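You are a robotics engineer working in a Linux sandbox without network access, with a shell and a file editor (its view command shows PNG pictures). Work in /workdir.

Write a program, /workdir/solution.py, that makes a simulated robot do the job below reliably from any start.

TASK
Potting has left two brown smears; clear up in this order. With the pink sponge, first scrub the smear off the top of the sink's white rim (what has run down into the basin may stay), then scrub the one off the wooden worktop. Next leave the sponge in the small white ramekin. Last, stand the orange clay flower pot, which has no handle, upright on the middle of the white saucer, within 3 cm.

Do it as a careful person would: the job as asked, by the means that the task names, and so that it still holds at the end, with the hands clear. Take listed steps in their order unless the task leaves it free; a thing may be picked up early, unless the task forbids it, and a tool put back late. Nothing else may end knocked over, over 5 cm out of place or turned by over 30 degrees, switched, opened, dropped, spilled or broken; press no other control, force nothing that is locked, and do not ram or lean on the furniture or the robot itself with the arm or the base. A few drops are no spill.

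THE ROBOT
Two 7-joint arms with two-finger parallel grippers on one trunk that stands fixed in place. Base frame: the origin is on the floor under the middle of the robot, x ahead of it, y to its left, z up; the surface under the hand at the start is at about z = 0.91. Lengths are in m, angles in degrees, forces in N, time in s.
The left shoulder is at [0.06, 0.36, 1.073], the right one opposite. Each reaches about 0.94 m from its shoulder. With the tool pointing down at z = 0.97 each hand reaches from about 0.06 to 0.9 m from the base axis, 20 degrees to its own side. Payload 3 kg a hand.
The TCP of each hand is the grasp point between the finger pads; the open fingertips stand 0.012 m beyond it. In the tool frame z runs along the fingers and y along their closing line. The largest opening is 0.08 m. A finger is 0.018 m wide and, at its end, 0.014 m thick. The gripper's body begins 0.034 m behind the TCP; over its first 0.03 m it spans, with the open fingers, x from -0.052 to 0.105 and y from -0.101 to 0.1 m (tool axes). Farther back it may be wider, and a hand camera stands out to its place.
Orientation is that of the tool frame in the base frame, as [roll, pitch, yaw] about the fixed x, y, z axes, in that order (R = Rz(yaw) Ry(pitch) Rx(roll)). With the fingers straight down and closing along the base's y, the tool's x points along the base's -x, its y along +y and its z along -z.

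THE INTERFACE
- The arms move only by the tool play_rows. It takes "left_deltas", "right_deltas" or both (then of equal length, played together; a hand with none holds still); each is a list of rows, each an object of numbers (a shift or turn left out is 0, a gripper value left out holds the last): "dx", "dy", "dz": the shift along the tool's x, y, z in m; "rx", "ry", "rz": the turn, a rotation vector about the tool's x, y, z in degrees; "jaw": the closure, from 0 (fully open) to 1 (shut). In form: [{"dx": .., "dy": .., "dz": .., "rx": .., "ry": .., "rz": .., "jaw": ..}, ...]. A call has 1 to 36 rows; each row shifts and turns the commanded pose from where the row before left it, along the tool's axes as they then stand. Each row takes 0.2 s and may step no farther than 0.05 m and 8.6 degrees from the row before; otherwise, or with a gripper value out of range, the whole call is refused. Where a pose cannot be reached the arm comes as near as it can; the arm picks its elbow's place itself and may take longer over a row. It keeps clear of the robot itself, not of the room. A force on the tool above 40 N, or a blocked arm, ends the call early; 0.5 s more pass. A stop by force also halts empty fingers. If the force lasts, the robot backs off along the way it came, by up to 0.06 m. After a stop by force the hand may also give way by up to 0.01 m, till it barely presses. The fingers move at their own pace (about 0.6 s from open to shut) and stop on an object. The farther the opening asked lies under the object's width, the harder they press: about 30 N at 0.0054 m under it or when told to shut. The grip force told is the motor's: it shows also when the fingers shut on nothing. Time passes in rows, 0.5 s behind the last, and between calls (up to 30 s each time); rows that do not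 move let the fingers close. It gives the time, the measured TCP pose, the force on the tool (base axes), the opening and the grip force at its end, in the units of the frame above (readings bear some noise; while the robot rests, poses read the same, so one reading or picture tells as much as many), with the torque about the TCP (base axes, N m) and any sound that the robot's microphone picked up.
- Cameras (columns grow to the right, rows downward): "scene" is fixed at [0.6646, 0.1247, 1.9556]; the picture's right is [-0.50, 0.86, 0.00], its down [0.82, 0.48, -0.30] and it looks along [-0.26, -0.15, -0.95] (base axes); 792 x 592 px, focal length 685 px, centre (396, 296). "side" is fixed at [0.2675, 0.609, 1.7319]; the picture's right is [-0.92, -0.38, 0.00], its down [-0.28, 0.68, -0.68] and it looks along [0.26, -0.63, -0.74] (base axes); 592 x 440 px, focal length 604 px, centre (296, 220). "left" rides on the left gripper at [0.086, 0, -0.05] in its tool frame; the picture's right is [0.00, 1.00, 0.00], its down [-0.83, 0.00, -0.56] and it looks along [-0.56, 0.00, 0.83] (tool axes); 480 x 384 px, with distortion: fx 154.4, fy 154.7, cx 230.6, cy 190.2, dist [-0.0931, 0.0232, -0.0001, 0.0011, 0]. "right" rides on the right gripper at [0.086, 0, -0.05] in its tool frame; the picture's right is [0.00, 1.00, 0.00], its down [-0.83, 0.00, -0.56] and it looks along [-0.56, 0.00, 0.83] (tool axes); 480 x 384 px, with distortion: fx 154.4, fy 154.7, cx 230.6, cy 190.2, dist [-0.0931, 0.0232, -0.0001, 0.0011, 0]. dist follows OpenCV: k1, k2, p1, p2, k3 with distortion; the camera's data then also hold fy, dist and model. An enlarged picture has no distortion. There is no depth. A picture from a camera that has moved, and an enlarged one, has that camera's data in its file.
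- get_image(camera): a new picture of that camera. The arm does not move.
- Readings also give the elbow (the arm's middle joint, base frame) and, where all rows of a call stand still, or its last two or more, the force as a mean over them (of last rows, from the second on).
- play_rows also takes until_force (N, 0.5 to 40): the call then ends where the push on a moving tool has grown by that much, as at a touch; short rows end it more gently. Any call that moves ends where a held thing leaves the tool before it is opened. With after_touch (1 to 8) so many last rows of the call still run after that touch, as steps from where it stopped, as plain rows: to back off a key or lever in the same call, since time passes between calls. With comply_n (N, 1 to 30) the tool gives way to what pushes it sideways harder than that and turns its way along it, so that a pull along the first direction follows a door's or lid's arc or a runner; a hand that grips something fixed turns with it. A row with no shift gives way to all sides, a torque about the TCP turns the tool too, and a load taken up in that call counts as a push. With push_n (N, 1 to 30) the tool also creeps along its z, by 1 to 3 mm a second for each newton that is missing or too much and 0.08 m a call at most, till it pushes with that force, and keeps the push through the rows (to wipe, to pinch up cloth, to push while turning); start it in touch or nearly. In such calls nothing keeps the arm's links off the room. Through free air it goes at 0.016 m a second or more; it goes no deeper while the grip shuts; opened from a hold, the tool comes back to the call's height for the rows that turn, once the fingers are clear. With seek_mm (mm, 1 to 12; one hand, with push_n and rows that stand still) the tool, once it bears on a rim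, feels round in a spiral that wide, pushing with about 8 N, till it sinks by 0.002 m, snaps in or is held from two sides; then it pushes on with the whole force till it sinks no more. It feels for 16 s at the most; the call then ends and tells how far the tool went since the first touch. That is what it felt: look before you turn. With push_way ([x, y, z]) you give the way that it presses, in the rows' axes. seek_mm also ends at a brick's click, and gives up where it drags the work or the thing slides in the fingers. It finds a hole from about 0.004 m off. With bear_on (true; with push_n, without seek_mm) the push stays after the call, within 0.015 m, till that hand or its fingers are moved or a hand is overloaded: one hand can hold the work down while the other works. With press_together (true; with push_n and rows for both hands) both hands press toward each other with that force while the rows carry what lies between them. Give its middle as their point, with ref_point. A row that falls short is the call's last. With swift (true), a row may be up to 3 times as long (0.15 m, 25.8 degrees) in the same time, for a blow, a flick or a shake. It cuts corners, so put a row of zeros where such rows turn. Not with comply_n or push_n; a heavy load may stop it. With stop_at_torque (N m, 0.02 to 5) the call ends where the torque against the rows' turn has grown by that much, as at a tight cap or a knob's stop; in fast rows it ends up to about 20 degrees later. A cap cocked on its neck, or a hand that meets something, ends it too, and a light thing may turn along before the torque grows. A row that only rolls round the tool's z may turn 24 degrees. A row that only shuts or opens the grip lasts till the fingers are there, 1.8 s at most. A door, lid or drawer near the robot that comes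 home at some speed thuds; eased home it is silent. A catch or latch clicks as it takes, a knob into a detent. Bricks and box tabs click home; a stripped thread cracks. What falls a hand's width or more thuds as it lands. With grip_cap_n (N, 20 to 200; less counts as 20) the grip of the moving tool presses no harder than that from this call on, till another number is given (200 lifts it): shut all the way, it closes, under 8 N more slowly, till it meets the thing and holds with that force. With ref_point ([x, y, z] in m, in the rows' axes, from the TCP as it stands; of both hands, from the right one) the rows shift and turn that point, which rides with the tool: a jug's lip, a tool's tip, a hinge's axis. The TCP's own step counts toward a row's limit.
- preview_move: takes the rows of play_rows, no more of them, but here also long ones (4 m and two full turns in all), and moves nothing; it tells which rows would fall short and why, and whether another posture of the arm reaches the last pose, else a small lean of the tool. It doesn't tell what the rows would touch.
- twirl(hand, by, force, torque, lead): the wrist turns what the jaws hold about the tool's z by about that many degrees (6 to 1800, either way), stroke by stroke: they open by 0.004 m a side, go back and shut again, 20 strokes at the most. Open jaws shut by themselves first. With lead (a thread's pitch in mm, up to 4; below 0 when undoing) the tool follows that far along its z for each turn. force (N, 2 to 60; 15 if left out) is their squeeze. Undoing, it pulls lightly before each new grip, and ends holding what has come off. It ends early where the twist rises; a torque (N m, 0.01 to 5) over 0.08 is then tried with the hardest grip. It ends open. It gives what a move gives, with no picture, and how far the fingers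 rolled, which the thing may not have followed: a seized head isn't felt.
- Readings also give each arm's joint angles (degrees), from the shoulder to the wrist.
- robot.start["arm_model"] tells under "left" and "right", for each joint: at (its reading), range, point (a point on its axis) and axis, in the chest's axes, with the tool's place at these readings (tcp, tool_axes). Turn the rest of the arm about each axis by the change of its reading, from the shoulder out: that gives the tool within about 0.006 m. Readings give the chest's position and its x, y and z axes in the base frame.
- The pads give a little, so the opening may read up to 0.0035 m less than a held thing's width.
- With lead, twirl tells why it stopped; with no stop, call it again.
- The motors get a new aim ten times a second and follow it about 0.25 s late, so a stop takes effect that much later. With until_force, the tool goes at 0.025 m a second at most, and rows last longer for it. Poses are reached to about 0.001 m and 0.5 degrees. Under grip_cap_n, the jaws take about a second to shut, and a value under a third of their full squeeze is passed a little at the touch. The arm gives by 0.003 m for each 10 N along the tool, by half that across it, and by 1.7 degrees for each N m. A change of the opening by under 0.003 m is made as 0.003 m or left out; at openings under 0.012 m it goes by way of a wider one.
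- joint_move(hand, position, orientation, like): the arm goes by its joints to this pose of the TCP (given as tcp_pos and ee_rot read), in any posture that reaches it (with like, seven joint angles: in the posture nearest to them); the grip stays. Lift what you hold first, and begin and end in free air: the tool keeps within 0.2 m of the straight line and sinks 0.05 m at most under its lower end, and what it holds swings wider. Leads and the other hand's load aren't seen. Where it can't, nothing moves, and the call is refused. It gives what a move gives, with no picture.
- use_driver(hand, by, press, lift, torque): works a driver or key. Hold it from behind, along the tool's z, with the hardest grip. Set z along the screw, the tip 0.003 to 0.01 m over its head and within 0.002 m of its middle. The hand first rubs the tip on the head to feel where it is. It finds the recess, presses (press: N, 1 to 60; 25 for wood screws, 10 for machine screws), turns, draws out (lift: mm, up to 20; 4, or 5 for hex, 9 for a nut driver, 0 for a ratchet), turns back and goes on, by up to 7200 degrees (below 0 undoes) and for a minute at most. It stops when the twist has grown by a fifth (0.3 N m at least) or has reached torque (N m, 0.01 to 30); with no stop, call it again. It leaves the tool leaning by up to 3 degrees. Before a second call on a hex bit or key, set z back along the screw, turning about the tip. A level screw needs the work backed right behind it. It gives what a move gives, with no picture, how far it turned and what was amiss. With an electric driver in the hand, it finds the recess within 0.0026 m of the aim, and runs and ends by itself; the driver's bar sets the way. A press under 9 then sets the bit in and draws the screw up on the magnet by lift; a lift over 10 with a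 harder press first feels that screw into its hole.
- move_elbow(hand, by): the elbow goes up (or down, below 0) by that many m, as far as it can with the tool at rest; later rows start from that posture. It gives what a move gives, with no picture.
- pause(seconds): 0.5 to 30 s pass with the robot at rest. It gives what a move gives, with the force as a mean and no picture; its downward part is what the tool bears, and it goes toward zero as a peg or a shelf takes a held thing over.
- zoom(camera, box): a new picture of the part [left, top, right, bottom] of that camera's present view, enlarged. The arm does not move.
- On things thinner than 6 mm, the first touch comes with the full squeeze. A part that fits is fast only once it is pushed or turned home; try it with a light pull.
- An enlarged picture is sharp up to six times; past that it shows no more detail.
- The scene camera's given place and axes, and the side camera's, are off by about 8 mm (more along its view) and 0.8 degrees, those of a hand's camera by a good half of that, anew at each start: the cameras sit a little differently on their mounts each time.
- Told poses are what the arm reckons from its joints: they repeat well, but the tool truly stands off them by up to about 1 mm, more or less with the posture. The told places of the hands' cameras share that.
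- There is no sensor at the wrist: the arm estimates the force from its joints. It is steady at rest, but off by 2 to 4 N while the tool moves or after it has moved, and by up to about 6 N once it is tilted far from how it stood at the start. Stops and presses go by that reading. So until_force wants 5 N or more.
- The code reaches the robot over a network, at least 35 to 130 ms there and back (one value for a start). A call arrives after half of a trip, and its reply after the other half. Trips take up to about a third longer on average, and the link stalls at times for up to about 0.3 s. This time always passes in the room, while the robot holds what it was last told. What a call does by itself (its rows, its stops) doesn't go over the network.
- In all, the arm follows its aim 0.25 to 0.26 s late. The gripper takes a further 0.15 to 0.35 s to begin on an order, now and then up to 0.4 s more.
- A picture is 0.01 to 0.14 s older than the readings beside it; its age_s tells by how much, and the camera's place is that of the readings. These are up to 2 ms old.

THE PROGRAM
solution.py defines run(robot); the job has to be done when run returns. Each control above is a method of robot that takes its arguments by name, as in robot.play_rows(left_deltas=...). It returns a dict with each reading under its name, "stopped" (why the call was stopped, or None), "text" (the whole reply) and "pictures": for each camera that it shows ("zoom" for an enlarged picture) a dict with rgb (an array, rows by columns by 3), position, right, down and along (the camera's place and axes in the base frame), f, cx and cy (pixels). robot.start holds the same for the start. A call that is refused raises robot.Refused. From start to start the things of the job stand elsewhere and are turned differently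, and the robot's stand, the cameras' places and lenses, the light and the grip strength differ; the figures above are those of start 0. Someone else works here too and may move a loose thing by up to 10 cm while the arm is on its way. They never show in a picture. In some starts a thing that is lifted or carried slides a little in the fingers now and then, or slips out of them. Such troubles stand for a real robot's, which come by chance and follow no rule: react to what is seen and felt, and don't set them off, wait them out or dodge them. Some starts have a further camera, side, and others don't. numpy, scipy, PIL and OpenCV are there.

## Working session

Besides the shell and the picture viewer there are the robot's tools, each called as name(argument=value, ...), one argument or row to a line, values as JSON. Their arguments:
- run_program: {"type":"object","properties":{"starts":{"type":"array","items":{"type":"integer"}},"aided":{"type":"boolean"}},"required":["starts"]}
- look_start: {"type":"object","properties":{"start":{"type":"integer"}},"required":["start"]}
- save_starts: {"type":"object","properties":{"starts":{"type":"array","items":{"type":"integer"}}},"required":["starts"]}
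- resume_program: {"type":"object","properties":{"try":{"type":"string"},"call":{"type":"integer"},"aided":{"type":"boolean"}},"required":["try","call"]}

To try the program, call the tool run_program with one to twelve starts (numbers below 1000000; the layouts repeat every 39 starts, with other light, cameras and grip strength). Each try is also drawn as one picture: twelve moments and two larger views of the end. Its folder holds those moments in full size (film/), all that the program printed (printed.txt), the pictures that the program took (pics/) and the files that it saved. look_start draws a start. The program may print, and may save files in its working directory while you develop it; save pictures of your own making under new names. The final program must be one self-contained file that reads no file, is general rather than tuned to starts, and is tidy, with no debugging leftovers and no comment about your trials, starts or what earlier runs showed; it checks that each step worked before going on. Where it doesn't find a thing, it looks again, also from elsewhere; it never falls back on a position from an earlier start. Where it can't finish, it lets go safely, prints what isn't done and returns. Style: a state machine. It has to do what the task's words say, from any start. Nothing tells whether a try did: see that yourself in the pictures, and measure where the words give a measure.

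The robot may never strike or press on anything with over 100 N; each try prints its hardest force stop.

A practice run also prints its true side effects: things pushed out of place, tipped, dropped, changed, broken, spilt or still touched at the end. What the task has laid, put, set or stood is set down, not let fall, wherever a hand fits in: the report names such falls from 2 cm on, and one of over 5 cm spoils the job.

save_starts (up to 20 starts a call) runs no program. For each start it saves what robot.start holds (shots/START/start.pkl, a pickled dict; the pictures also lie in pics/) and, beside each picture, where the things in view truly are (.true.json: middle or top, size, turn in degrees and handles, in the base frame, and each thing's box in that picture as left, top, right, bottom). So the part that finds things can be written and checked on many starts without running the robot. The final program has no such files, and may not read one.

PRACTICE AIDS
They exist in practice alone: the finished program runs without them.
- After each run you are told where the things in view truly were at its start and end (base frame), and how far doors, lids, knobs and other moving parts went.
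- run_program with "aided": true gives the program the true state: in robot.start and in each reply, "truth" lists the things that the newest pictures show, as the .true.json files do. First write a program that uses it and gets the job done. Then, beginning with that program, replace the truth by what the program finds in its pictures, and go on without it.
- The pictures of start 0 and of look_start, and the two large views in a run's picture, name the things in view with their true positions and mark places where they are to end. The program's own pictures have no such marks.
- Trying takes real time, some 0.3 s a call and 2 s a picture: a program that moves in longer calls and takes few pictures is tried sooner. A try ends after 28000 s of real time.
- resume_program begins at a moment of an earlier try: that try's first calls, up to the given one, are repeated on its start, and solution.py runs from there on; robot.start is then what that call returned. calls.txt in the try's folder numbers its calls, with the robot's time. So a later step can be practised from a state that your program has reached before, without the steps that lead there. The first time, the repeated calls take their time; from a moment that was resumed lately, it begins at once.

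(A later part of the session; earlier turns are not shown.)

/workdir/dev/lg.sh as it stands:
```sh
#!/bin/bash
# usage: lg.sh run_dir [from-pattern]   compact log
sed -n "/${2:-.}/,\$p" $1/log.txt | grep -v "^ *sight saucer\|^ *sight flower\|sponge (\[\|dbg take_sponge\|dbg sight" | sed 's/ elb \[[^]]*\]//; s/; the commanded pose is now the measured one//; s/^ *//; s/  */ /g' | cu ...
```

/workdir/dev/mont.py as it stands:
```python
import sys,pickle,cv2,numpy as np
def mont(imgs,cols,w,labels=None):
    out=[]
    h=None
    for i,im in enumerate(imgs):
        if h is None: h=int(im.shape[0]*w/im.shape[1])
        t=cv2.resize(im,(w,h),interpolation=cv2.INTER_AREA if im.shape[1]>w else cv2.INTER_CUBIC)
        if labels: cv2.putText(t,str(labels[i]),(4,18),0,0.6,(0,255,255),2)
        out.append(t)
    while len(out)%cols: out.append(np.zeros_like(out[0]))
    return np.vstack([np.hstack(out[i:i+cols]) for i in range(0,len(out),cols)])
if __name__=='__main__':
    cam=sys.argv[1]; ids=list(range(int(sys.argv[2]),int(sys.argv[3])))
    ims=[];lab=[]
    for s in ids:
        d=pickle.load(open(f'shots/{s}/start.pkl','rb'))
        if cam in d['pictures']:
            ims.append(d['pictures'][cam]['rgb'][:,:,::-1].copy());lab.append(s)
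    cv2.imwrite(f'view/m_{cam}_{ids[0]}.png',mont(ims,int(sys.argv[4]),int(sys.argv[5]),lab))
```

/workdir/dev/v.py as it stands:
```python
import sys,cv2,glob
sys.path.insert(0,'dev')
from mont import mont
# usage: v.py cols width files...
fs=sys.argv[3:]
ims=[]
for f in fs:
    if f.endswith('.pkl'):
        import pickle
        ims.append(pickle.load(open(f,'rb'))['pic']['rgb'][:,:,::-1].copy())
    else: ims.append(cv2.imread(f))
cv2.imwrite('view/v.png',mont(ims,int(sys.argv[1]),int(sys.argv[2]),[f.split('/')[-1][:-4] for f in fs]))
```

View /workdir/view/v.png

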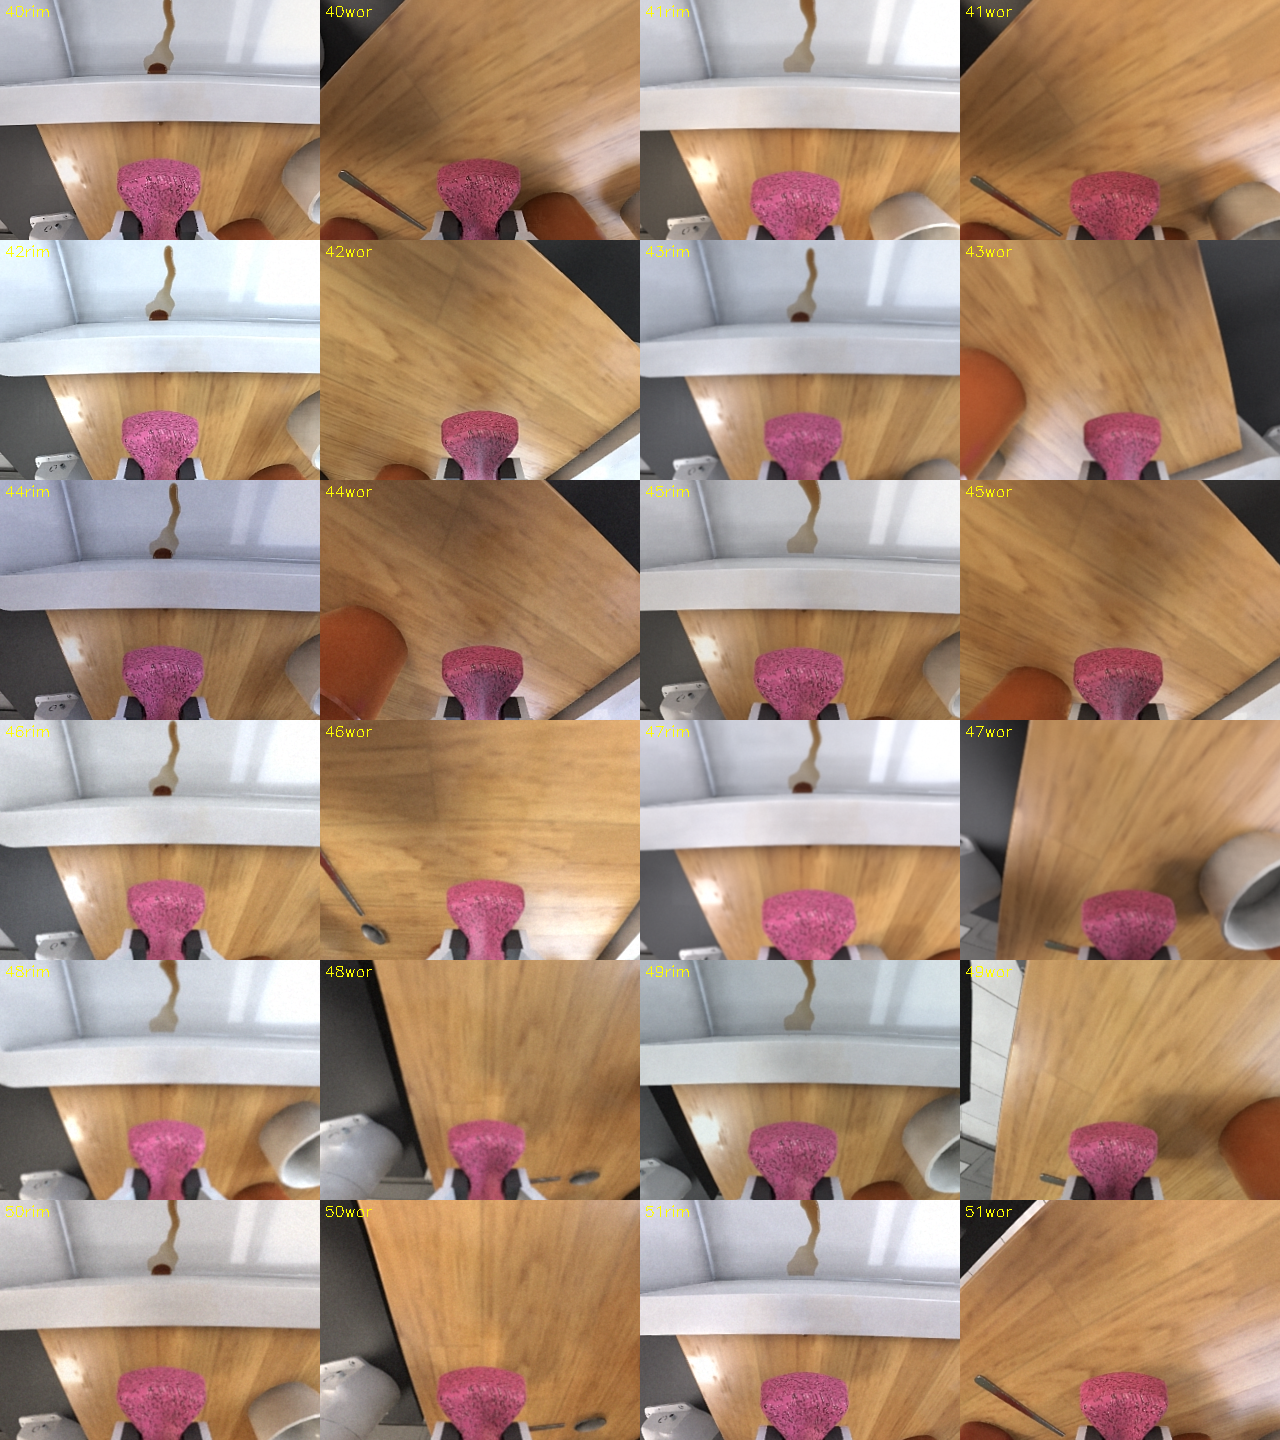

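run_program(
  starts=[52,53,54,55,56,57,58,59,60,61,62,63],
)

```text
start 52: the program ran to its end; ended at 210 s after 169 calls; force stops 0; side effects: none; picture: runs/021_start52/film.png
truly, at the start (base frame, m): pink sponge middle [0.43, -0.07, 0.923]; ramekin middle [0.515, -0.054, 0.933], turned 24.0 degrees; flower pot middle [0.546, -0.197, 0.95], turned -169.0 degrees; saucer middle [0.818, -0.091, 0.92], turned 68.0 degrees; kettle lid middle [0.655, -0.387, 1.125], turned to -0.0 degrees (shut 0.0, open 82.0); tap spout middle [0.762, 0.295, 1.175], turned to 0.0 degrees (shut -50.0, open 50.0); kettle switch middle [0.546, -0.402, 0.948], turned to 0.0 degrees (shut 0.0, open 14.0); kettle middle [0.645, -0.413, 1.024], turned -110.0 degrees; red mug middle [0.406, -0.447, 0.956], turned -70.0 degrees; long spoon middle [0.41, -0.33, 0.913], turned -82.0 degrees; kettle base middle [0.656, -0.383, 0.921], turned -110.0 degrees; salad spinner lid middle [0.439, -0.69, 1.051], turned to -0.0 degrees (shut 0.0, open 100.0); cold tap middle [0.83, 0.224, 0.97], turned to 0.0 degrees (shut 0.0, open 90.0); sink plug middle [0.83, 0.07, 0.947], turned -90.0 degrees; salad spinner basket middle [0.44, -0.69, 0.968], turned to -0.0 degrees (shut 0.0, open 360.0); fox planter middle [0.943, 0.037, 1.068], turned -90.0 degrees
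truly, at the end (base frame, m): pink sponge middle [0.515, -0.054, 0.934]; ramekin middle [0.515, -0.054, 0.933], turned 24.0 degrees; flower pot middle [0.818, -0.09, 0.959], turned -102.0 degrees; saucer middle [0.818, -0.091, 0.92], turned 68.0 degrees; kettle lid middle [0.655, -0.387, 1.125], turned to -0.0 degrees (shut 0.0, open 82.0); long spoon middle [0.41, -0.33, 0.913], turned -82.0 degrees; red mug middle [0.406, -0.447, 0.956], turned -70.0 degrees; kettle switch middle [0.546, -0.402, 0.948], turned to 0.0 degrees (shut 0.0, open 14.0); kettle middle [0.645, -0.413, 1.024], turned -110.0 degrees; kettle base middle [0.656, -0.383, 0.921], turned -110.0 degrees
truly, parts that move: kettle lid turns from 0 (shut) to 82 (open) degrees: -0 at the start, -0 to -0 on the way, -0 at the end; tap spout turns from -50 (shut) to 50 (open) degrees: 0 at the start, 0 to 0 on the way, 0 at the end; kettle switch turns from 0 (shut) to 14 (open) degrees: 0 at the start, 0 to 0 on the way, 0 at the end; salad spinner lid turns from 0 (shut) to 100 (open) degrees: -0 at the start, -0 to -0 on the way, -0 at the end; cold tap turns from 0 (shut) to 90 (open) degrees: 0 at the start, 0 to 0 on the way, 0 at the end; salad spinner basket turns from 0 (shut) to 360 (open) degrees: -0 at the start, -0 to -0 on the way, -0 at the end; kettle socket switch turns from -9 (shut) to 9 (open) degrees: 9 at the start, 9 to 9 on the way, 9 at the end; hot tap turns from 0 (shut) to 90 (open) degrees: 0 at the start, 0 to 0 on the way, 0 at the end
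done ['POT', 'RIM', 'SPONGE', 'WORKTOP'] visits {'TAKE_SPONGE': 3, 'RECOVER': 2, 'FIND_AGAIN': 2, 'LEAVE_SPONGE': 2} cpu 7

start 53: the program ran to its end; ended at 187 s after 146 calls; force stops 0; side effects: none; picture: runs/021_start53/film.png
truly, at the start (base frame, m): pink sponge middle [0.38, 0.03, 0.923]; ramekin middle [0.589, 0.014, 0.933], turned -77.0 degrees; flower pot middle [0.472, 0.008, 0.95], turned 6.0 degrees; saucer middle [0.747, -0.043, 0.92], turned -95.0 degrees; kettle lid middle [0.605, -0.287, 1.125], turned to -0.0 degrees (shut 0.0, open 82.0); kettle middle [0.595, -0.313, 1.024], turned -110.0 degrees; kettle switch middle [0.496, -0.302, 0.948], turned to 0.0 degrees (shut 0.0, open 14.0); kettle base middle [0.606, -0.283, 0.921], turned -110.0 degrees; tap spout middle [0.712, 0.395, 1.175], turned to 0.0 degrees (shut -50.0, open 50.0); long spoon middle [0.36, -0.23, 0.913], turned -82.0 degrees; kettle plug middle [0.821, -0.4, 1.114], turned -90.0 degrees; red mug middle [0.356, -0.348, 0.956], turned -70.0 degrees; kettle socket switch middle [0.829, -0.426, 1.149], turned to 9.0 degrees (shut -9.0, open 9.0); kettle cord middle [0.787, -0.381, 0.963]; sink plug middle [0.78, 0.17, 0.947], turned -90.0 degrees; cold tap middle [0.78, 0.324, 0.97], turned to 0.0 degrees (shut 0.0, open 90.0)
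truly, at the end (base frame, m): pink sponge middle [0.586, 0.015, 0.933]; ramekin middle [0.586, 0.015, 0.933], turned -77.0 degrees; flower pot middle [0.746, -0.043, 0.959], turned 4.0 degrees; saucer middle [0.746, -0.045, 0.92], turned -94.0 degrees; kettle lid middle [0.605, -0.287, 1.125], turned to -0.0 degrees (shut 0.0, open 82.0); kettle switch middle [0.496, -0.302, 0.948], turned to 0.0 degrees (shut 0.0, open 14.0); red mug middle [0.356, -0.348, 0.956], turned -70.0 degrees; long spoon middle [0.36, -0.23, 0.913], turned -82.0 degrees; kettle middle [0.595, -0.313, 1.024], turned -110.0 degrees; kettle base middle [0.606, -0.283, 0.921], turned -110.0 degrees; tap spout middle [0.712, 0.395, 1.175], turned to 0.0 degrees (shut -50.0, open 50.0); salad spinner lid middle [0.388, -0.59, 1.051], turned to -0.0 degrees (shut 0.0, open 100.0)
truly, parts that move: kettle lid turns from 0 (shut) to 82 (open) degrees: -0 at the start, -0 to -0 on the way, -0 at the end; kettle switch turns from 0 (shut) to 14 (open) degrees: 0 at the start, 0 to 0 on the way, 0 at the end; tap spout turns from -50 (shut) to 50 (open) degrees: 0 at the start, 0 to 0 on the way, 0 at the end; kettle socket switch turns from -9 (shut) to 9 (open) degrees: 9 at the start, 9 to 9 on the way, 9 at the end; cold tap turns from 0 (shut) to 90 (open) degrees: 0 at the start, 0 to 0 on the way, 0 at the end; salad spinner lid turns from 0 (shut) to 100 (open) degrees: -0 at the start, -0 to -0 on the way, -0 at the end; salad spinner basket turns from 0 (shut) to 360 (open) degrees: -0 at the start, -0 to -0 on the way, -0 at the end
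done ['POT', 'RIM', 'SPONGE', 'WORKTOP'] visits {'TAKE_SPONGE': 2} cpu 8

start 54: the program ran to its end; ended at 175 s after 130 calls; force stops 0; side effects: none; picture: runs/021_start54/film.png
truly, at the start (base frame, m): pink sponge middle [0.38, -0.07, 0.923]; ramekin middle [0.598, -0.088, 0.933], turned -111.0 degrees; flower pot middle [0.412, -0.243, 0.95], turned -172.0 degrees; saucer middle [0.766, -0.111, 0.92], turned -55.0 degrees; kettle lid middle [0.605, -0.387, 1.125], turned to -0.0 degrees (shut 0.0, open 82.0); tap spout middle [0.712, 0.295, 1.175], turned to 0.0 degrees (shut -50.0, open 50.0); kettle middle [0.595, -0.413, 1.024], turned -110.0 degrees; kettle switch middle [0.496, -0.402, 0.948], turned to 0.0 degrees (shut 0.0, open 14.0); red mug middle [0.356, -0.447, 0.956], turned -70.0 degrees; long spoon middle [0.36, -0.33, 0.913], turned -82.0 degrees; kettle base middle [0.606, -0.383, 0.921], turned -110.0 degrees; cold tap middle [0.78, 0.224, 0.97], turned to 0.0 degrees (shut 0.0, open 90.0); fox planter middle [0.893, 0.037, 1.068], turned -90.0 degrees; vinegar cruet middle [0.913, 0.17, 1.085], turned -90.0 degrees; sink plug middle [0.78, 0.07, 0.947], turned -90.0 degrees; kettle plug middle [0.821, -0.5, 1.114], turned -90.0 degrees
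truly, at the end (base frame, m): pink sponge middle [0.598, -0.089, 0.934]; ramekin middle [0.598, -0.088, 0.933], turned -111.0 degrees; flower pot middle [0.765, -0.11, 0.959], turned -164.0 degrees; saucer middle [0.766, -0.111, 0.92], turned -55.0 degrees; kettle lid middle [0.605, -0.387, 1.125], turned to -0.0 degrees (shut 0.0, open 82.0); long spoon middle [0.36, -0.33, 0.913], turned -82.0 degrees; kettle switch middle [0.496, -0.402, 0.948], turned to 0.0 degrees (shut 0.0, open 14.0); red mug middle [0.356, -0.447, 0.956], turned -70.0 degrees; kettle middle [0.595, -0.413, 1.024], turned -110.0 degrees; kettle base middle [0.606, -0.383, 0.921], turned -110.0 degrees; tap spout middle [0.712, 0.295, 1.175], turned to 0.0 degrees (shut -50.0, open 50.0)
truly, parts that move: kettle lid turns from 0 (shut) to 82 (open) degrees: -0 at the start, -0 to -0 on the way, -0 at the end; tap spout turns from -50 (shut) to 50 (open) degrees: 0 at the start, 0 to 0 on the way, 0 at the end; kettle switch turns from 0 (shut) to 14 (open) degrees: 0 at the start, 0 to 0 on the way, 0 at the end; cold tap turns from 0 (shut) to 90 (open) degrees: 0 at the start, 0 to 0 on the way, 0 at the end; salad spinner lid turns from 0 (shut) to 100 (open) degrees: -0 at the start, -0 to -0 on the way, -0 at the end; salad spinner basket turns from 0 (shut) to 360 (open) degrees: -0 at the start, -0 to -0 on the way, -0 at the end
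done ['POT', 'RIM', 'SPONGE', 'WORKTOP'] visits {} cpu 7

start 55: the program ran to its end; ended at 165 s after 123 calls; force stops 0; side effects: none; picture: runs/021_start55/film.png
truly, at the start (base frame, m): pink sponge middle [0.53, -0.07, 0.923]; ramekin middle [0.668, -0.051, 0.933], turned 147.0 degrees; flower pot middle [0.648, -0.194, 0.95], turned -167.0 degrees; saucer middle [0.83, -0.096, 0.92], turned -156.0 degrees; kettle lid middle [0.755, -0.387, 1.125], turned to -0.0 degrees (shut 0.0, open 82.0); red mug middle [0.506, -0.447, 0.956], turned -70.0 degrees; kettle switch middle [0.646, -0.402, 0.948], turned to 0.0 degrees (shut 0.0, open 14.0); long spoon middle [0.51, -0.33, 0.913], turned -82.0 degrees; kettle middle [0.745, -0.413, 1.024], turned -110.0 degrees; salad spinner lid middle [0.539, -0.69, 1.051], turned to -0.0 degrees (shut 0.0, open 100.0); kettle base middle [0.756, -0.383, 0.921], turned -110.0 degrees; salad spinner basket middle [0.54, -0.69, 0.968], turned to -0.0 degrees (shut 0.0, open 360.0); tap spout middle [0.862, 0.295, 1.175], turned to 0.0 degrees (shut -50.0, open 50.0); salad spinner middle [0.546, -0.698, 0.98], turned -90.0 degrees
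truly, at the end (base frame, m): pink sponge middle [0.668, -0.051, 0.934]; ramekin middle [0.668, -0.051, 0.933], turned 146.0 degrees; flower pot middle [0.829, -0.094, 0.96], turned -168.0 degrees; saucer middle [0.83, -0.096, 0.92], turned -156.0 degrees; long spoon middle [0.51, -0.33, 0.913], turned -82.0 degrees; red mug middle [0.506, -0.447, 0.956], turned -70.0 degrees; kettle lid middle [0.755, -0.387, 1.125], turned to -0.0 degrees (shut 0.0, open 82.0); kettle switch middle [0.646, -0.402, 0.948], turned to 0.0 degrees (shut 0.0, open 14.0)
truly, parts that move: kettle lid turns from 0 (shut) to 82 (open) degrees: -0 at the start, -0 to -0 on the way, -0 at the end; kettle switch turns from 0 (shut) to 14 (open) degrees: 0 at the start, 0 to 0 on the way, 0 at the end; salad spinner lid turns from 0 (shut) to 100 (open) degrees: -0 at the start, -0 to -0 on the way, -0 at the end; salad spinner basket turns from 0 (shut) to 360 (open) degrees: -0 at the start, -0 to -0 on the way, -0 at the end; tap spout turns from -50 (shut) to 50 (open) degrees: 0 at the start, 0 to 0 on the way, 0 at the end; cold tap turns from 0 (shut) to 90 (open) degrees: 0 at the start, 0 to 0 on the way, 0 at the end
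done ['POT', 'RIM', 'SPONGE', 'WORKTOP'] visits {} cpu 7

start 56: the program ran to its end; ended at 177 s after 134 calls; force stops 0; side effects: none; picture: runs/021_start56/film.png
truly, at the start (base frame, m): pink sponge middle [0.43, -0.07, 0.923]; ramekin middle [0.542, -0.048, 0.933], turned 68.0 degrees; flower pot middle [0.471, -0.213, 0.95], turned 99.0 degrees; saucer middle [0.776, -0.103, 0.92], turned 157.0 degrees; kettle lid middle [0.655, -0.387, 1.125], turned to -0.0 degrees (shut 0.0, open 82.0); kettle middle [0.645, -0.413, 1.024], turned -110.0 degrees; kettle switch middle [0.546, -0.402, 0.948], turned to 0.0 degrees (shut 0.0, open 14.0); tap spout middle [0.762, 0.295, 1.175], turned to 0.0 degrees (shut -50.0, open 50.0); kettle base middle [0.656, -0.383, 0.921], turned -110.0 degrees; red mug middle [0.406, -0.447, 0.956], turned -70.0 degrees; long spoon middle [0.41, -0.33, 0.913], turned -82.0 degrees; kettle plug middle [0.871, -0.5, 1.114], turned -90.0 degrees; kettle socket switch middle [0.879, -0.526, 1.149], turned to 9.0 degrees (shut -9.0, open 9.0); sink plug middle [0.83, 0.07, 0.947], turned -90.0 degrees; cold tap middle [0.83, 0.224, 0.97], turned to 0.0 degrees (shut 0.0, open 90.0); kettle cord middle [0.837, -0.481, 0.963]
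truly, at the end (base frame, m): pink sponge middle [0.543, -0.049, 0.934]; ramekin middle [0.542, -0.048, 0.933], turned 67.0 degrees; flower pot middle [0.779, -0.104, 0.96], turned 97.0 degrees; saucer middle [0.776, -0.104, 0.92], turned 156.0 degrees; kettle lid middle [0.655, -0.387, 1.125], turned to -0.0 degrees (shut 0.0, open 82.0); long spoon middle [0.41, -0.33, 0.913], turned -82.0 degrees; red mug middle [0.406, -0.447, 0.956], turned -70.0 degrees; kettle switch middle [0.546, -0.402, 0.948], turned to 0.0 degrees (shut 0.0, open 14.0); kettle middle [0.645, -0.413, 1.024], turned -110.0 degrees; kettle base middle [0.656, -0.383, 0.921], turned -110.0 degrees
truly, parts that move: kettle lid turns from 0 (shut) to 82 (open) degrees: -0 at the start, -0 to -0 on the way, -0 at the end; kettle switch turns from 0 (shut) to 14 (open) degrees: 0 at the start, 0 to 0 on the way, 0 at the end; tap spout turns from -50 (shut) to 50 (open) degrees: 0 at the start, 0 to 0 on the way, 0 at the end; kettle socket switch turns from -9 (shut) to 9 (open) degrees: 9 at the start, 9 to 9 on the way, 9 at the end; cold tap turns from 0 (shut) to 90 (open) degrees: 0 at the start, 0 to 0 on the way, 0 at the end; salad spinner lid turns from 0 (shut) to 100 (open) degrees: -0 at the start, -0 to -0 on the way, -0 at the end
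done ['POT', 'RIM', 'SPONGE', 'WORKTOP'] visits {'STAND_POT': 2} cpu 7

start 57: the program ran to its end; ended at 183 s after 125 calls; force stops 0; side effects: none; picture: runs/021_start57/film.png
truly, at the start (base frame, m): pink sponge middle [0.38, -0.02, 0.923]; ramekin middle [0.486, -0.045, 0.933], turned 94.0 degrees; flower pot middle [0.48, -0.17, 0.95], turned -90.0 degrees; saucer middle [0.742, -0.078, 0.92], turned -21.0 degrees; kettle lid middle [0.605, -0.337, 1.125], turned to -0.0 degrees (shut 0.0, open 82.0); tap spout middle [0.712, 0.345, 1.175], turned to 0.0 degrees (shut -50.0, open 50.0); kettle middle [0.595, -0.363, 1.024], turned -110.0 degrees; kettle plug middle [0.821, -0.45, 1.114], turned -90.0 degrees; kettle socket switch middle [0.829, -0.476, 1.149], turned to 9.0 degrees (shut -9.0, open 9.0); kettle switch middle [0.496, -0.352, 0.948], turned to 0.0 degrees (shut 0.0, open 14.0); kettle base middle [0.606, -0.333, 0.921], turned -110.0 degrees; cold tap middle [0.78, 0.274, 0.97], turned to 0.0 degrees (shut 0.0, open 90.0); kettle cord middle [0.787, -0.431, 0.963]; vinegar cruet middle [0.913, 0.22, 1.085], turned -90.0 degrees; fox planter middle [0.893, 0.087, 1.068], turned -90.0 degrees; sugar canister lid middle [0.74, -0.61, 1.055], turned -90.0 degrees
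truly, at the end (base frame, m): pink sponge middle [0.491, -0.054, 0.941]; ramekin middle [0.49, -0.052, 0.933], turned 94.0 degrees; flower pot middle [0.741, -0.077, 0.959], turned -82.0 degrees; saucer middle [0.742, -0.078, 0.92], turned -21.0 degrees; kettle lid middle [0.605, -0.337, 1.125], turned to -0.0 degrees (shut 0.0, open 82.0); long spoon middle [0.36, -0.28, 0.913], turned -82.0 degrees; kettle switch middle [0.496, -0.352, 0.948], turned to 0.0 degrees (shut 0.0, open 14.0); red mug middle [0.356, -0.397, 0.956], turned -70.0 degrees; kettle middle [0.595, -0.363, 1.024], turned -110.0 degrees; kettle base middle [0.606, -0.333, 0.921], turned -110.0 degrees; tap spout middle [0.712, 0.345, 1.175], turned to 0.0 degrees (shut -50.0, open 50.0)
truly, parts that move: kettle lid turns from 0 (shut) to 82 (open) degrees: -0 at the start, -0 to -0 on the way, -0 at the end; tap spout turns from -50 (shut) to 50 (open) degrees: 0 at the start, 0 to 0 on the way, 0 at the end; kettle socket switch turns from -9 (shut) to 9 (open) degrees: 9 at the start, 9 to 9 on the way, 9 at the end; kettle switch turns from 0 (shut) to 14 (open) degrees: 0 at the start, 0 to 0 on the way, 0 at the end; cold tap turns from 0 (shut) to 90 (open) degrees: 0 at the start, 0 to 0 on the way, 0 at the end; salad spinner lid turns from 0 (shut) to 100 (open) degrees: -0 at the start, -0 to -0 on the way, -0 at the end
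done ['POT', 'RIM', 'SPONGE', 'WORKTOP'] visits {} cpu 7

start 58: the program ran to its end; ended at 174 s after 130 calls; force stops 0; side effects: none; picture: runs/021_start58/film.png
truly, at the start (base frame, m): pink sponge middle [0.38, -0.07, 0.923]; ramekin middle [0.521, -0.041, 0.933], turned 88.0 degrees; flower pot middle [0.495, -0.172, 0.95], turned 89.0 degrees; saucer middle [0.758, -0.082, 0.92], turned 118.0 degrees; kettle lid middle [0.605, -0.387, 1.125], turned to -0.0 degrees (shut 0.0, open 82.0); tap spout middle [0.712, 0.295, 1.175], turned to 0.0 degrees (shut -50.0, open 50.0); kettle middle [0.595, -0.413, 1.024], turned -110.0 degrees; kettle switch middle [0.496, -0.402, 0.948], turned to 0.0 degrees (shut 0.0, open 14.0); cold tap middle [0.78, 0.224, 0.97], turned to 0.0 degrees (shut 0.0, open 90.0); red mug middle [0.356, -0.447, 0.956], turned -70.0 degrees; sink plug middle [0.78, 0.07, 0.947], turned -90.0 degrees; fox planter middle [0.893, 0.037, 1.068], turned -90.0 degrees; vinegar cruet middle [0.913, 0.17, 1.085], turned -90.0 degrees; long spoon middle [0.36, -0.33, 0.913], turned -82.0 degrees; kettle base middle [0.606, -0.383, 0.921], turned -110.0 degrees; young spider plant middle [0.946, 0.28, 1.102], turned -90.0 degrees
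truly, at the end (base frame, m): pink sponge middle [0.522, -0.04, 0.933]; ramekin middle [0.521, -0.04, 0.933], turned 88.0 degrees; flower pot middle [0.756, -0.081, 0.959], turned 88.0 degrees; saucer middle [0.758, -0.082, 0.92], turned 118.0 degrees; kettle lid middle [0.605, -0.387, 1.125], turned to -0.0 degrees (shut 0.0, open 82.0); long spoon middle [0.36, -0.33, 0.913], turned -82.0 degrees; kettle switch middle [0.496, -0.402, 0.948], turned to 0.0 degrees (shut 0.0, open 14.0); red mug middle [0.356, -0.447, 0.956], turned -70.0 degrees; kettle middle [0.595, -0.413, 1.024], turned -110.0 degrees; kettle base middle [0.606, -0.383, 0.921], turned -110.0 degrees; tap spout middle [0.712, 0.295, 1.175], turned to 0.0 degrees (shut -50.0, open 50.0)
truly, parts that move: kettle lid turns from 0 (shut) to 82 (open) degrees: -0 at the start, -0 to -0 on the way, -0 at the end; tap spout turns from -50 (shut) to 50 (open) degrees: 0 at the start, 0 to 0 on the way, 0 at the end; kettle switch turns from 0 (shut) to 14 (open) degrees: 0 at the start, 0 to 0 on the way, 0 at the end; cold tap turns from 0 (shut) to 90 (open) degrees: 0 at the start, 0 to 0 on the way, 0 at the end; salad spinner lid turns from 0 (shut) to 100 (open) degrees: -0 at the start, -0 to -0 on the way, -0 at the end; kettle socket switch turns from -9 (shut) to 9 (open) degrees: 9 at the start, 9 to 9 on the way, 9 at the end; salad spinner basket turns from 0 (shut) to 360 (open) degrees: -0 at the start, -0 to -0 on the way, -0 at the end; hot tap turns from 0 (shut) to 90 (open) degrees: 0 at the start, 0 to 0 on the way, 0 at the end
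done ['POT', 'RIM', 'SPONGE', 'WORKTOP'] visits {} cpu 7

start 59: the program ran to its end; ended at 210 s after 149 calls; force stops 0; side effects: none; picture: runs/021_start59/film.png
truly, at the start (base frame, m): pink sponge middle [0.38, -0.07, 0.923]; ramekin middle [0.466, -0.065, 0.933], turned 174.0 degrees; flower pot middle [0.439, -0.202, 0.95], turned -9.0 degrees; saucer middle [0.71, -0.094, 0.92], turned 158.0 degrees; kettle lid middle [0.605, -0.387, 1.125], turned to -0.0 degrees (shut 0.0, open 82.0); tap spout middle [0.712, 0.295, 1.175], turned to 0.0 degrees (shut -50.0, open 50.0); kettle middle [0.595, -0.413, 1.024], turned -110.0 degrees; kettle switch middle [0.496, -0.402, 0.948], turned to 0.0 degrees (shut 0.0, open 14.0); fox planter middle [0.893, 0.037, 1.068], turned -90.0 degrees; sink plug middle [0.78, 0.07, 0.947], turned -90.0 degrees; kettle socket switch middle [0.829, -0.526, 1.149], turned to 9.0 degrees (shut -9.0, open 9.0); kettle plug middle [0.821, -0.5, 1.114], turned -90.0 degrees; cold tap middle [0.78, 0.224, 0.97], turned to 0.0 degrees (shut 0.0, open 90.0); vinegar cruet middle [0.913, 0.17, 1.085], turned -90.0 degrees; salad spinner lid middle [0.389, -0.69, 1.051], turned to -0.0 degrees (shut 0.0, open 100.0); kettle base middle [0.606, -0.383, 0.921], turned -110.0 degrees
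truly, at the end (base frame, m): pink sponge middle [0.466, -0.065, 0.933]; ramekin middle [0.466, -0.065, 0.933], turned 173.0 degrees; flower pot middle [0.709, -0.093, 0.959], turned -3.0 degrees; saucer middle [0.71, -0.094, 0.92], turned 158.0 degrees; kettle lid middle [0.605, -0.387, 1.125], turned to -0.0 degrees (shut 0.0, open 82.0); long spoon middle [0.36, -0.33, 0.913], turned -82.0 degrees; kettle switch middle [0.496, -0.402, 0.948], turned to 0.0 degrees (shut 0.0, open 14.0); red mug middle [0.356, -0.447, 0.956], turned -70.0 degrees; kettle middle [0.595, -0.413, 1.024], turned -110.0 degrees; kettle base middle [0.606, -0.383, 0.921], turned -110.0 degrees; tap spout middle [0.712, 0.295, 1.175], turned to 0.0 degrees (shut -50.0, open 50.0)
truly, parts that move: kettle lid turns from 0 (shut) to 82 (open) degrees: -0 at the start, -0 to -0 on the way, -0 at the end; tap spout turns from -50 (shut) to 50 (open) degrees: 0 at the start, 0 to 0 on the way, 0 at the end; kettle switch turns from 0 (shut) to 14 (open) degrees: 0 at the start, 0 to 0 on the way, 0 at the end; kettle socket switch turns from -9 (shut) to 9 (open) degrees: 9 at the start, 9 to 9 on the way, 9 at the end; cold tap turns from 0 (shut) to 90 (open) degrees: 0 at the start, 0 to 0 on the way, 0 at the end; salad spinner lid turns from 0 (shut) to 100 (open) degrees: -0 at the start, -0 to -0 on the way, -0 at the end; salad spinner basket turns from 0 (shut) to 360 (open) degrees: -0 at the start, -0 to -0 on the way, -0 at the end; hot tap turns from 0 (shut) to 90 (open) degrees: 0 at the start, 0 to 0 on the way, 0 at the end
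done ['POT', 'RIM', 'SPONGE', 'WORKTOP'] visits {'TAKE_SPONGE': 2} cpu 7

start 60: the program ran to its end; ended at 187 s after 151 calls; force stops 0; side effects: none; picture: runs/021_start60/film.png
truly, at the start (base frame, m): pink sponge middle [0.38, -0.02, 0.923]; ramekin middle [0.477, 0.002, 0.933], turned -84.0 degrees; flower pot middle [0.416, -0.201, 0.95], turned 10.0 degrees; saucer middle [0.719, -0.025, 0.92], turned -6.0 degrees; kettle lid middle [0.605, -0.337, 1.125], turned to -0.0 degrees (shut 0.0, open 82.0); tap spout middle [0.712, 0.345, 1.175], turned to 0.0 degrees (shut -50.0, open 50.0); kettle middle [0.595, -0.363, 1.024], turned -110.0 degrees; kettle switch middle [0.496, -0.352, 0.948], turned to 0.0 degrees (shut 0.0, open 14.0); cold tap middle [0.78, 0.274, 0.97], turned to 0.0 degrees (shut 0.0, open 90.0); long spoon middle [0.36, -0.28, 0.913], turned -82.0 degrees; red mug middle [0.356, -0.398, 0.956], turned -70.0 degrees; sink plug middle [0.78, 0.12, 0.947], turned -90.0 degrees; kettle base middle [0.606, -0.333, 0.921], turned -110.0 degrees; vinegar cruet middle [0.913, 0.22, 1.085], turned -90.0 degrees; fox planter middle [0.893, 0.087, 1.068], turned -90.0 degrees; hot tap middle [0.78, 0.416, 0.97], turned to 0.0 degrees (shut 0.0, open 90.0)
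truly, at the end (base frame, m): pink sponge middle [0.478, 0.001, 0.934]; ramekin middle [0.478, 0.002, 0.933], turned -86.0 degrees; flower pot middle [0.718, -0.024, 0.959], turned 9.0 degrees; saucer middle [0.719, -0.025, 0.92], turned -6.0 degrees; kettle lid middle [0.605, -0.337, 1.125], turned to -0.0 degrees (shut 0.0, open 82.0); long spoon middle [0.36, -0.28, 0.913], turned -82.0 degrees; kettle switch middle [0.496, -0.352, 0.948], turned to 0.0 degrees (shut 0.0, open 14.0); red mug middle [0.356, -0.398, 0.956], turned -70.0 degrees; kettle middle [0.595, -0.363, 1.024], turned -110.0 degrees; kettle base middle [0.606, -0.333, 0.921], turned -110.0 degrees; tap spout middle [0.712, 0.345, 1.175], turned to 0.0 degrees (shut -50.0, open 50.0)
truly, parts that move: kettle lid turns from 0 (shut) to 82 (open) degrees: -0 at the start, -0 to -0 on the way, -0 at the end; tap spout turns from -50 (shut) to 50 (open) degrees: 0 at the start, 0 to 0 on the way, 0 at the end; kettle switch turns from 0 (shut) to 14 (open) degrees: 0 at the start, 0 to 0 on the way, 0 at the end; cold tap turns from 0 (shut) to 90 (open) degrees: 0 at the start, 0 to 0 on the way, 0 at the end; hot tap turns from 0 (shut) to 90 (open) degrees: 0 at the start, 0 to 0 on the way, 0 at the end; salad spinner lid turns from 0 (shut) to 100 (open) degrees: -0 at the start, -0 to -0 on the way, -0 at the end; salad spinner basket turns from 0 (shut) to 360 (open) degrees: -0 at the start, -0 to -0 on the way, -0 at the end
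done ['POT', 'RIM', 'SPONGE', 'WORKTOP'] visits {'TAKE_SPONGE': 2} cpu 8

start 61: the program ran to its end; ended at 163 s after 125 calls; force stops 0; side effects: none; picture: runs/021_start61/film.png
truly, at the start (base frame, m): pink sponge middle [0.38, -0.02, 0.923]; ramekin middle [0.518, -0.012, 0.933], turned -74.0 degrees; flower pot middle [0.439, -0.147, 0.95], turned -169.0 degrees; saucer middle [0.727, -0.064, 0.92], turned 141.0 degrees; kettle lid middle [0.605, -0.337, 1.125], turned to -0.0 degrees (shut 0.0, open 82.0); tap spout middle [0.712, 0.345, 1.175], turned to 0.0 degrees (shut -50.0, open 50.0); kettle middle [0.595, -0.363, 1.024], turned -110.0 degrees; kettle switch middle [0.496, -0.352, 0.948], turned to 0.0 degrees (shut 0.0, open 14.0); kettle base middle [0.606, -0.333, 0.921], turned -110.0 degrees; cold tap middle [0.78, 0.274, 0.97], turned to 0.0 degrees (shut 0.0, open 90.0); kettle plug middle [0.821, -0.45, 1.114], turned -90.0 degrees; sink plug middle [0.78, 0.12, 0.947], turned -90.0 degrees; long spoon middle [0.36, -0.28, 0.913], turned -82.0 degrees; red mug middle [0.356, -0.398, 0.956], turned -70.0 degrees; fox planter middle [0.893, 0.087, 1.068], turned -90.0 degrees; vinegar cruet middle [0.913, 0.22, 1.085], turned -90.0 degrees
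truly, at the end (base frame, m): pink sponge middle [0.518, -0.013, 0.934]; ramekin middle [0.518, -0.012, 0.933], turned -74.0 degrees; flower pot middle [0.726, -0.063, 0.959], turned -169.0 degrees; saucer middle [0.727, -0.064, 0.92], turned 141.0 degrees; kettle lid middle [0.605, -0.337, 1.125], turned to -0.0 degrees (shut 0.0, open 82.0); long spoon middle [0.36, -0.28, 0.913], turned -82.0 degrees; kettle switch middle [0.496, -0.352, 0.948], turned to 0.0 degrees (shut 0.0, open 14.0); red mug middle [0.356, -0.398, 0.956], turned -70.0 degrees; kettle middle [0.595, -0.363, 1.024], turned -110.0 degrees; kettle base middle [0.606, -0.333, 0.921], turned -110.0 degrees; tap spout middle [0.712, 0.345, 1.175], turned to 0.0 degrees (shut -50.0, open 50.0)
truly, parts that move: kettle lid turns from 0 (shut) to 82 (open) degrees: -0 at the start, -0 to -0 on the way, -0 at the end; tap spout turns from -50 (shut) to 50 (open) degrees: 0 at the start, 0 to 0 on the way, 0 at the end; kettle switch turns from 0 (shut) to 14 (open) degrees: 0 at the start, 0 to 0 on the way, 0 at the end; cold tap turns from 0 (shut) to 90 (open) degrees: 0 at the start, 0 to 0 on the way, 0 at the end; salad spinner lid turns from 0 (shut) to 100 (open) degrees: -0 at the start, -0 to -0 on the way, -0 at the end
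done ['POT', 'RIM', 'SPONGE', 'WORKTOP'] visits {} cpu 7

start 62: the program ran to its end; ended at 182 s after 138 calls; force stops 0; side effects: none; picture: runs/021_start62/film.png
truly, at the start (base frame, m): pink sponge middle [0.38, -0.07, 0.923]; ramekin middle [0.489, -0.093, 0.933], turned -31.0 degrees; flower pot middle [0.48, -0.22, 0.95], turned -90.0 degrees; saucer middle [0.692, -0.175, 0.92], turned 98.0 degrees; kettle lid middle [0.605, -0.387, 1.125], turned to -0.0 degrees (shut 0.0, open 82.0); kettle middle [0.595, -0.413, 1.024], turned -110.0 degrees; kettle switch middle [0.496, -0.402, 0.948], turned to 0.0 degrees (shut 0.0, open 14.0); tap spout middle [0.712, 0.295, 1.175], turned to 0.0 degrees (shut -50.0, open 50.0); kettle plug middle [0.821, -0.5, 1.114], turned -90.0 degrees; kettle socket switch middle [0.829, -0.526, 1.149], turned to 9.0 degrees (shut -9.0, open 9.0); kettle base middle [0.606, -0.383, 0.921], turned -110.0 degrees; red mug middle [0.356, -0.447, 0.956], turned -70.0 degrees; salad spinner lid middle [0.389, -0.69, 1.051], turned to -0.0 degrees (shut 0.0, open 100.0); sugar canister lid middle [0.74, -0.66, 1.055], turned -90.0 degrees; kettle cord middle [0.787, -0.481, 0.963]; long spoon middle [0.36, -0.33, 0.913], turned -82.0 degrees
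truly, at the end (base frame, m): pink sponge middle [0.542, -0.094, 0.934]; ramekin middle [0.542, -0.093, 0.933], turned -31.0 degrees; flower pot middle [0.693, -0.175, 0.959], turned -94.0 degrees; saucer middle [0.692, -0.175, 0.92], turned 98.0 degrees; kettle lid middle [0.605, -0.387, 1.125], turned to -0.0 degrees (shut 0.0, open 82.0); long spoon middle [0.36, -0.33, 0.913], turned -82.0 degrees; kettle switch middle [0.496, -0.402, 0.948], turned to 0.0 degrees (shut 0.0, open 14.0); red mug middle [0.356, -0.447, 0.956], turned -70.0 degrees; kettle middle [0.595, -0.413, 1.024], turned -110.0 degrees; kettle base middle [0.606, -0.383, 0.921], turned -110.0 degrees; tap spout middle [0.712, 0.295, 1.175], turned to 0.0 degrees (shut -50.0, open 50.0)
truly, parts that move: kettle lid turns from 0 (shut) to 82 (open) degrees: -0 at the start, -0 to -0 on the way, -0 at the end; kettle switch turns from 0 (shut) to 14 (open) degrees: 0 at the start, 0 to 0 on the way, 0 at the end; tap spout turns from -50 (shut) to 50 (open) degrees: 0 at the start, 0 to 0 on the way, 0 at the end; kettle socket switch turns from -9 (shut) to 9 (open) degrees: 9 at the start, 9 to 9 on the way, 9 at the end; salad spinner lid turns from 0 (shut) to 100 (open) degrees: -0 at the start, -0 to -0 on the way, -0 at the end; salad spinner basket turns from 0 (shut) to 360 (open) degrees: -0 at the start, -0 to -0 on the way, -0 at the end; cold tap turns from 0 (shut) to 90 (open) degrees: 0 at the start, 0 to 0 on the way, 0 at the end
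done ['POT', 'RIM', 'SPONGE', 'WORKTOP'] visits {'TAKE_SPONGE': 2} cpu 7

start 63: the program ran to its end; ended at 196 s after 144 calls; force stops 0; side effects: none; picture: runs/021_start63/film.png
truly, at the start (base frame, m): pink sponge middle [0.38, -0.02, 0.923]; ramekin middle [0.467, -0.015, 0.933], turned -158.0 degrees; flower pot middle [0.48, -0.17, 0.95], turned -90.0 degrees; saucer middle [0.625, -0.088, 0.92], turned -164.0 degrees; kettle lid middle [0.605, -0.337, 1.125], turned to -0.0 degrees (shut 0.0, open 82.0); kettle middle [0.595, -0.363, 1.024], turned -110.0 degrees; kettle plug middle [0.821, -0.45, 1.114], turned -90.0 degrees; kettle socket switch middle [0.829, -0.476, 1.149], turned to 9.0 degrees (shut -9.0, open 9.0); tap spout middle [0.712, 0.345, 1.175], turned to 0.0 degrees (shut -50.0, open 50.0); kettle switch middle [0.496, -0.352, 0.948], turned to 0.0 degrees (shut 0.0, open 14.0); kettle base middle [0.606, -0.333, 0.921], turned -110.0 degrees; kettle cord middle [0.787, -0.431, 0.963]; sugar canister lid middle [0.74, -0.61, 1.055], turned -90.0 degrees; sink plug middle [0.78, 0.12, 0.947], turned -90.0 degrees; cold tap middle [0.78, 0.274, 0.97], turned to 0.0 degrees (shut 0.0, open 90.0); red mug middle [0.356, -0.397, 0.956], turned -70.0 degrees
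truly, at the end (base frame, m): pink sponge middle [0.467, -0.015, 0.934]; ramekin middle [0.467, -0.014, 0.933], turned -158.0 degrees; flower pot middle [0.624, -0.087, 0.959], turned -92.0 degrees; saucer middle [0.625, -0.088, 0.92], turned -164.0 degrees; kettle lid middle [0.605, -0.337, 1.125], turned to -0.0 degrees (shut 0.0, open 82.0); long spoon middle [0.36, -0.28, 0.913], turned -82.0 degrees; kettle switch middle [0.496, -0.352, 0.948], turned to 0.0 degrees (shut 0.0, open 14.0); red mug middle [0.356, -0.397, 0.956], turned -70.0 degrees; kettle middle [0.595, -0.363, 1.024], turned -110.0 degrees; kettle base middle [0.606, -0.333, 0.921], turned -110.0 degrees; tap spout middle [0.712, 0.345, 1.175], turned to 0.0 degrees (shut -50.0, open 50.0)
truly, parts that move: kettle lid turns from 0 (shut) to 82 (open) degrees: -0 at the start, -0 to -0 on the way, -0 at the end; kettle socket switch turns from -9 (shut) to 9 (open) degrees: 9 at the start, 9 to 9 on the way, 9 at the end; tap spout turns from -50 (shut) to 50 (open) degrees: 0 at the start, 0 to 0 on the way, 0 at the end; kettle switch turns from 0 (shut) to 14 (open) degrees: 0 at the start, 0 to 0 on the way, 0 at the end; cold tap turns from 0 (shut) to 90 (open) degrees: 0 at the start, 0 to 0 on the way, 0 at the end; salad spinner lid turns from 0 (shut) to 100 (open) degrees: -0 at the start, -0 to -0 on the way, -0 at the end
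done ['POT', 'RIM', 'SPONGE', 'WORKTOP'] visits {'TAKE_SPONGE': 2} cpu 7
```

```bash
cd /workdir; dev/lg.sh runs/021_start57 LEAVE_SPONGE | sed -n 1,18p; for s in 52 56 62; do echo == $s; grep -v "pic\|sight\|sponge (\|dbg [cnt]\|done:" runs/021_start$s/log.txt | cut -c1-150; done; grep -h "dbg check_sponge" runs/02[01]*/log.txt | awk '{printf "%.4f ", $3}'
```

```text
101.2 LEAVE_SPONGE
pic 15 [0.488, -0.048, 0.999, -60.2, -0.2] op 0.0245 gf 4.7 F [-1.3 0.5 0. ] 
dbg check_load 0.9708893154190659
sight ramekin ([0.4876, -0.0454], 'err', '')
pic 16 [0.488, -0.047, 0.987, -60.099, 0.1] op 0.0245 gf 4.7 F [-0.5 1.1 0.8] 
dbg check_load 0.9512652296157451
sight ramekin ([0.4874, -0.0455], 'err', '')
pic 17 [0.489, -0.049, 0.969, -60.1, -0.2] op 0.0245 gf 5.3 F [-1.2 1.5 3.3] 
sight ramekin ([0.491, -0.0487], 'err', '')
117.1 PRESS_SPONGE_IN
pic 18 [0.494, -0.057, 1.0, -60.2, -0.1] op 0.0 gf 27.3 F [-0.9 0.1 1.8] 
sight ramekin ([0.4876, -0.0453], 'err', '')
128.0 CHECK_SPONGE
pic 19 [0.521, -0.103, 1.024, -60.1, -0.0] op 0.0 gf 27.4 F [0. 1.9 1.8] 
dbg vacated ('flower pot', 0.1)
sight ramekin ([0.4915, -0.0517], 'err', '')
dbg check_sponge 0.039393846090601654
129.8 FIND_POT
== 52
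   0.0 CLEAR_THE_WAY
   3.8 SURVEY
         dbg rim_smear arr(475, 23) med|.|=0.004 max=0.387
  19.2 TAKE_SPONGE
         dbg vacated ('flower pot', 0.79)
  27.1   setback: the flower pot has left its place
  27.1 RECOVER
  28.7 FIND_AGAIN
  31.0 TAKE_SPONGE
         STOP stopped in row 4 (right hand): the held thing left the tool; the commanded pose is now the measured one [ 0.4304 -0.0695  0.9368 -0.0998
  46.8 LAY_SPONGE_DOWN
  54.8 TAKE_SPONGE
  68.8 SCRUB_RIM
         dbg rim_smear arr(136, 23) med|.|=0.008 max=0.029
  93.0 SCRUB_WORKTOP
         dbg worktop_rest arr(138, 148) med|.|=0.012 max=0.077
 129.1 LEAVE_SPONGE
         dbg vacated ('ramekin', 0.16)
 136.1   setback: the ramekin has left its place
 136.1 RECOVER
 137.1 FIND_AGAIN
 140.3 LEAVE_SPONGE
 153.1 PRESS_SPONGE_IN
 163.4 CHECK_SPONGE
 165.3 FIND_POT
 169.8 TAKE_POT
 181.5 STAND_POT
         STOP stopped in row 10 (right hand): the force on the tool changed by as much as was asked; the commanded pose now lies on the row's line, as
 203.5 CHECK_POT
 205.2   the pot stands 1 mm off the saucer's middle
== 56
   0.0 CLEAR_THE_WAY
   3.8 SURVEY
         dbg rim_smear arr(475, 23) med|.|=0.004 max=0.365
  19.4 TAKE_SPONGE
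  38.7 SCRUB_RIM
         dbg rim_smear arr(135, 23) med|.|=0.009 max=0.034
  63.2 SCRUB_WORKTOP
         dbg worktop_rest arr(141, 148) med|.|=0.010 max=0.088
 101.2 LEAVE_SPONGE
 115.8 PRESS_SPONGE_IN
 125.8 CHECK_SPONGE
 127.7 FIND_POT
 132.3 TAKE_POT
 144.3 STAND_POT
 155.2   setback: the pot has slid in the fingers
 155.2 RECOVER
 156.0 STAND_POT
         STOP stopped in row 12 (right hand): the force on the tool changed by as much as was asked; the commanded pose now lies on the row's line, as
 169.6 CHECK_POT
 171.9   the pot stands 0 mm off the saucer's middle
== 62
   0.0 CLEAR_THE_WAY
   3.9 SURVEY
         dbg rim_smear arr(475, 23) med|.|=0.002 max=0.384
  20.6 TAKE_SPONGE
         dbg vacated ('ramekin', 0.43)
  34.7   setback: the ramekin has left its place
  34.7 RECOVER
  36.2 FIND_AGAIN
  39.3 TAKE_SPONGE
         STOP stopped in row 4 (right hand): the held thing left the tool; the commanded pose is now the measured one [  0.3805  -0.0691   0.9367 -89.
  52.9 SCRUB_RIM
         dbg rim_smear arr(134, 23) med|.|=0.009 max=0.031
  77.0 SCRUB_WORKTOP
         dbg worktop_rest arr(138, 144) med|.|=0.016 max=0.070
 112.3 LEAVE_SPONGE
 127.7 PRESS_SPONGE_IN
 137.5 CHECK_SPONGE
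 139.6 FIND_POT
 143.4 TAKE_POT
 157.1 STAND_POT
         STOP stopped in row 12 (right hand): the force on the tool changed by as much as was asked; the commanded pose now lies on the row's line, as
 175.7 CHECK_POT
 177.5   the pot stands 0 mm off the saucer's middle
0.0336 0.0334 0.0329 0.0329 0.0326 0.0341 0.0340 0.0331 0.0335 0.0334 0.0344 0.0345 0.0338 0.0332 0.0339 0.0339 0.0341 0.0394 0.0330 0.0326 0.0341 0.0338 0.0330 0.0335 
```

```bash
cd /workdir; d=runs/021_start57; python3 dev/v.py 3 480 $d/v016.pkl $d/v017.pkl $d/v018.pkl $d/v019.pkl runs/021_start58/v018.pkl runs/021_start58/v019.pkl; dev/lg.sh runs/021_start58 LEAVE_SPONGE | sed -n 1,16p
```

```text
100.0 LEAVE_SPONGE
pic 15 [0.523, -0.044, 1.0, -75.1, -0.0] op 0.0241 gf 5.1 F [-2.1 -0.8 -0.1] 
dbg check_load 0.9658414290191163
sight ramekin ([0.5223, -0.0409], 'err', '')
pic 16 [0.523, -0.043, 0.987, -75.0, -0.0] op 0.0241 gf 4.6 F [-0.2 0.8 1.2] 
dbg check_load 0.958667489204195
sight ramekin ([0.5221, -0.0413], 'err', '')
pic 17 [0.522, -0.044, 0.97, -75.0, -0.0] op 0.0241 gf 5.4 F [-0.6 1.2 4.9] 
sight ramekin ([0.5229, -0.0421], 'err', '')
117.9 PRESS_SPONGE_IN
pic 18 [0.526, -0.054, 0.999, -75.1, 0.1] op 0.0 gf 30.6 F [-1.6 2.3 1.3] 
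sight ramekin ([0.5234, -0.0431], 'err', '')
127.8 CHECK_SPONGE
pic 19 [0.557, -0.1, 1.025, -59.8, -0.2] op 0.0 gf 29.9 F [-0.9 1.4 -0.9] 
sight ramekin ([0.5224, -0.0394], 'err', '')
dbg check_sponge 0.032965401830577216
```

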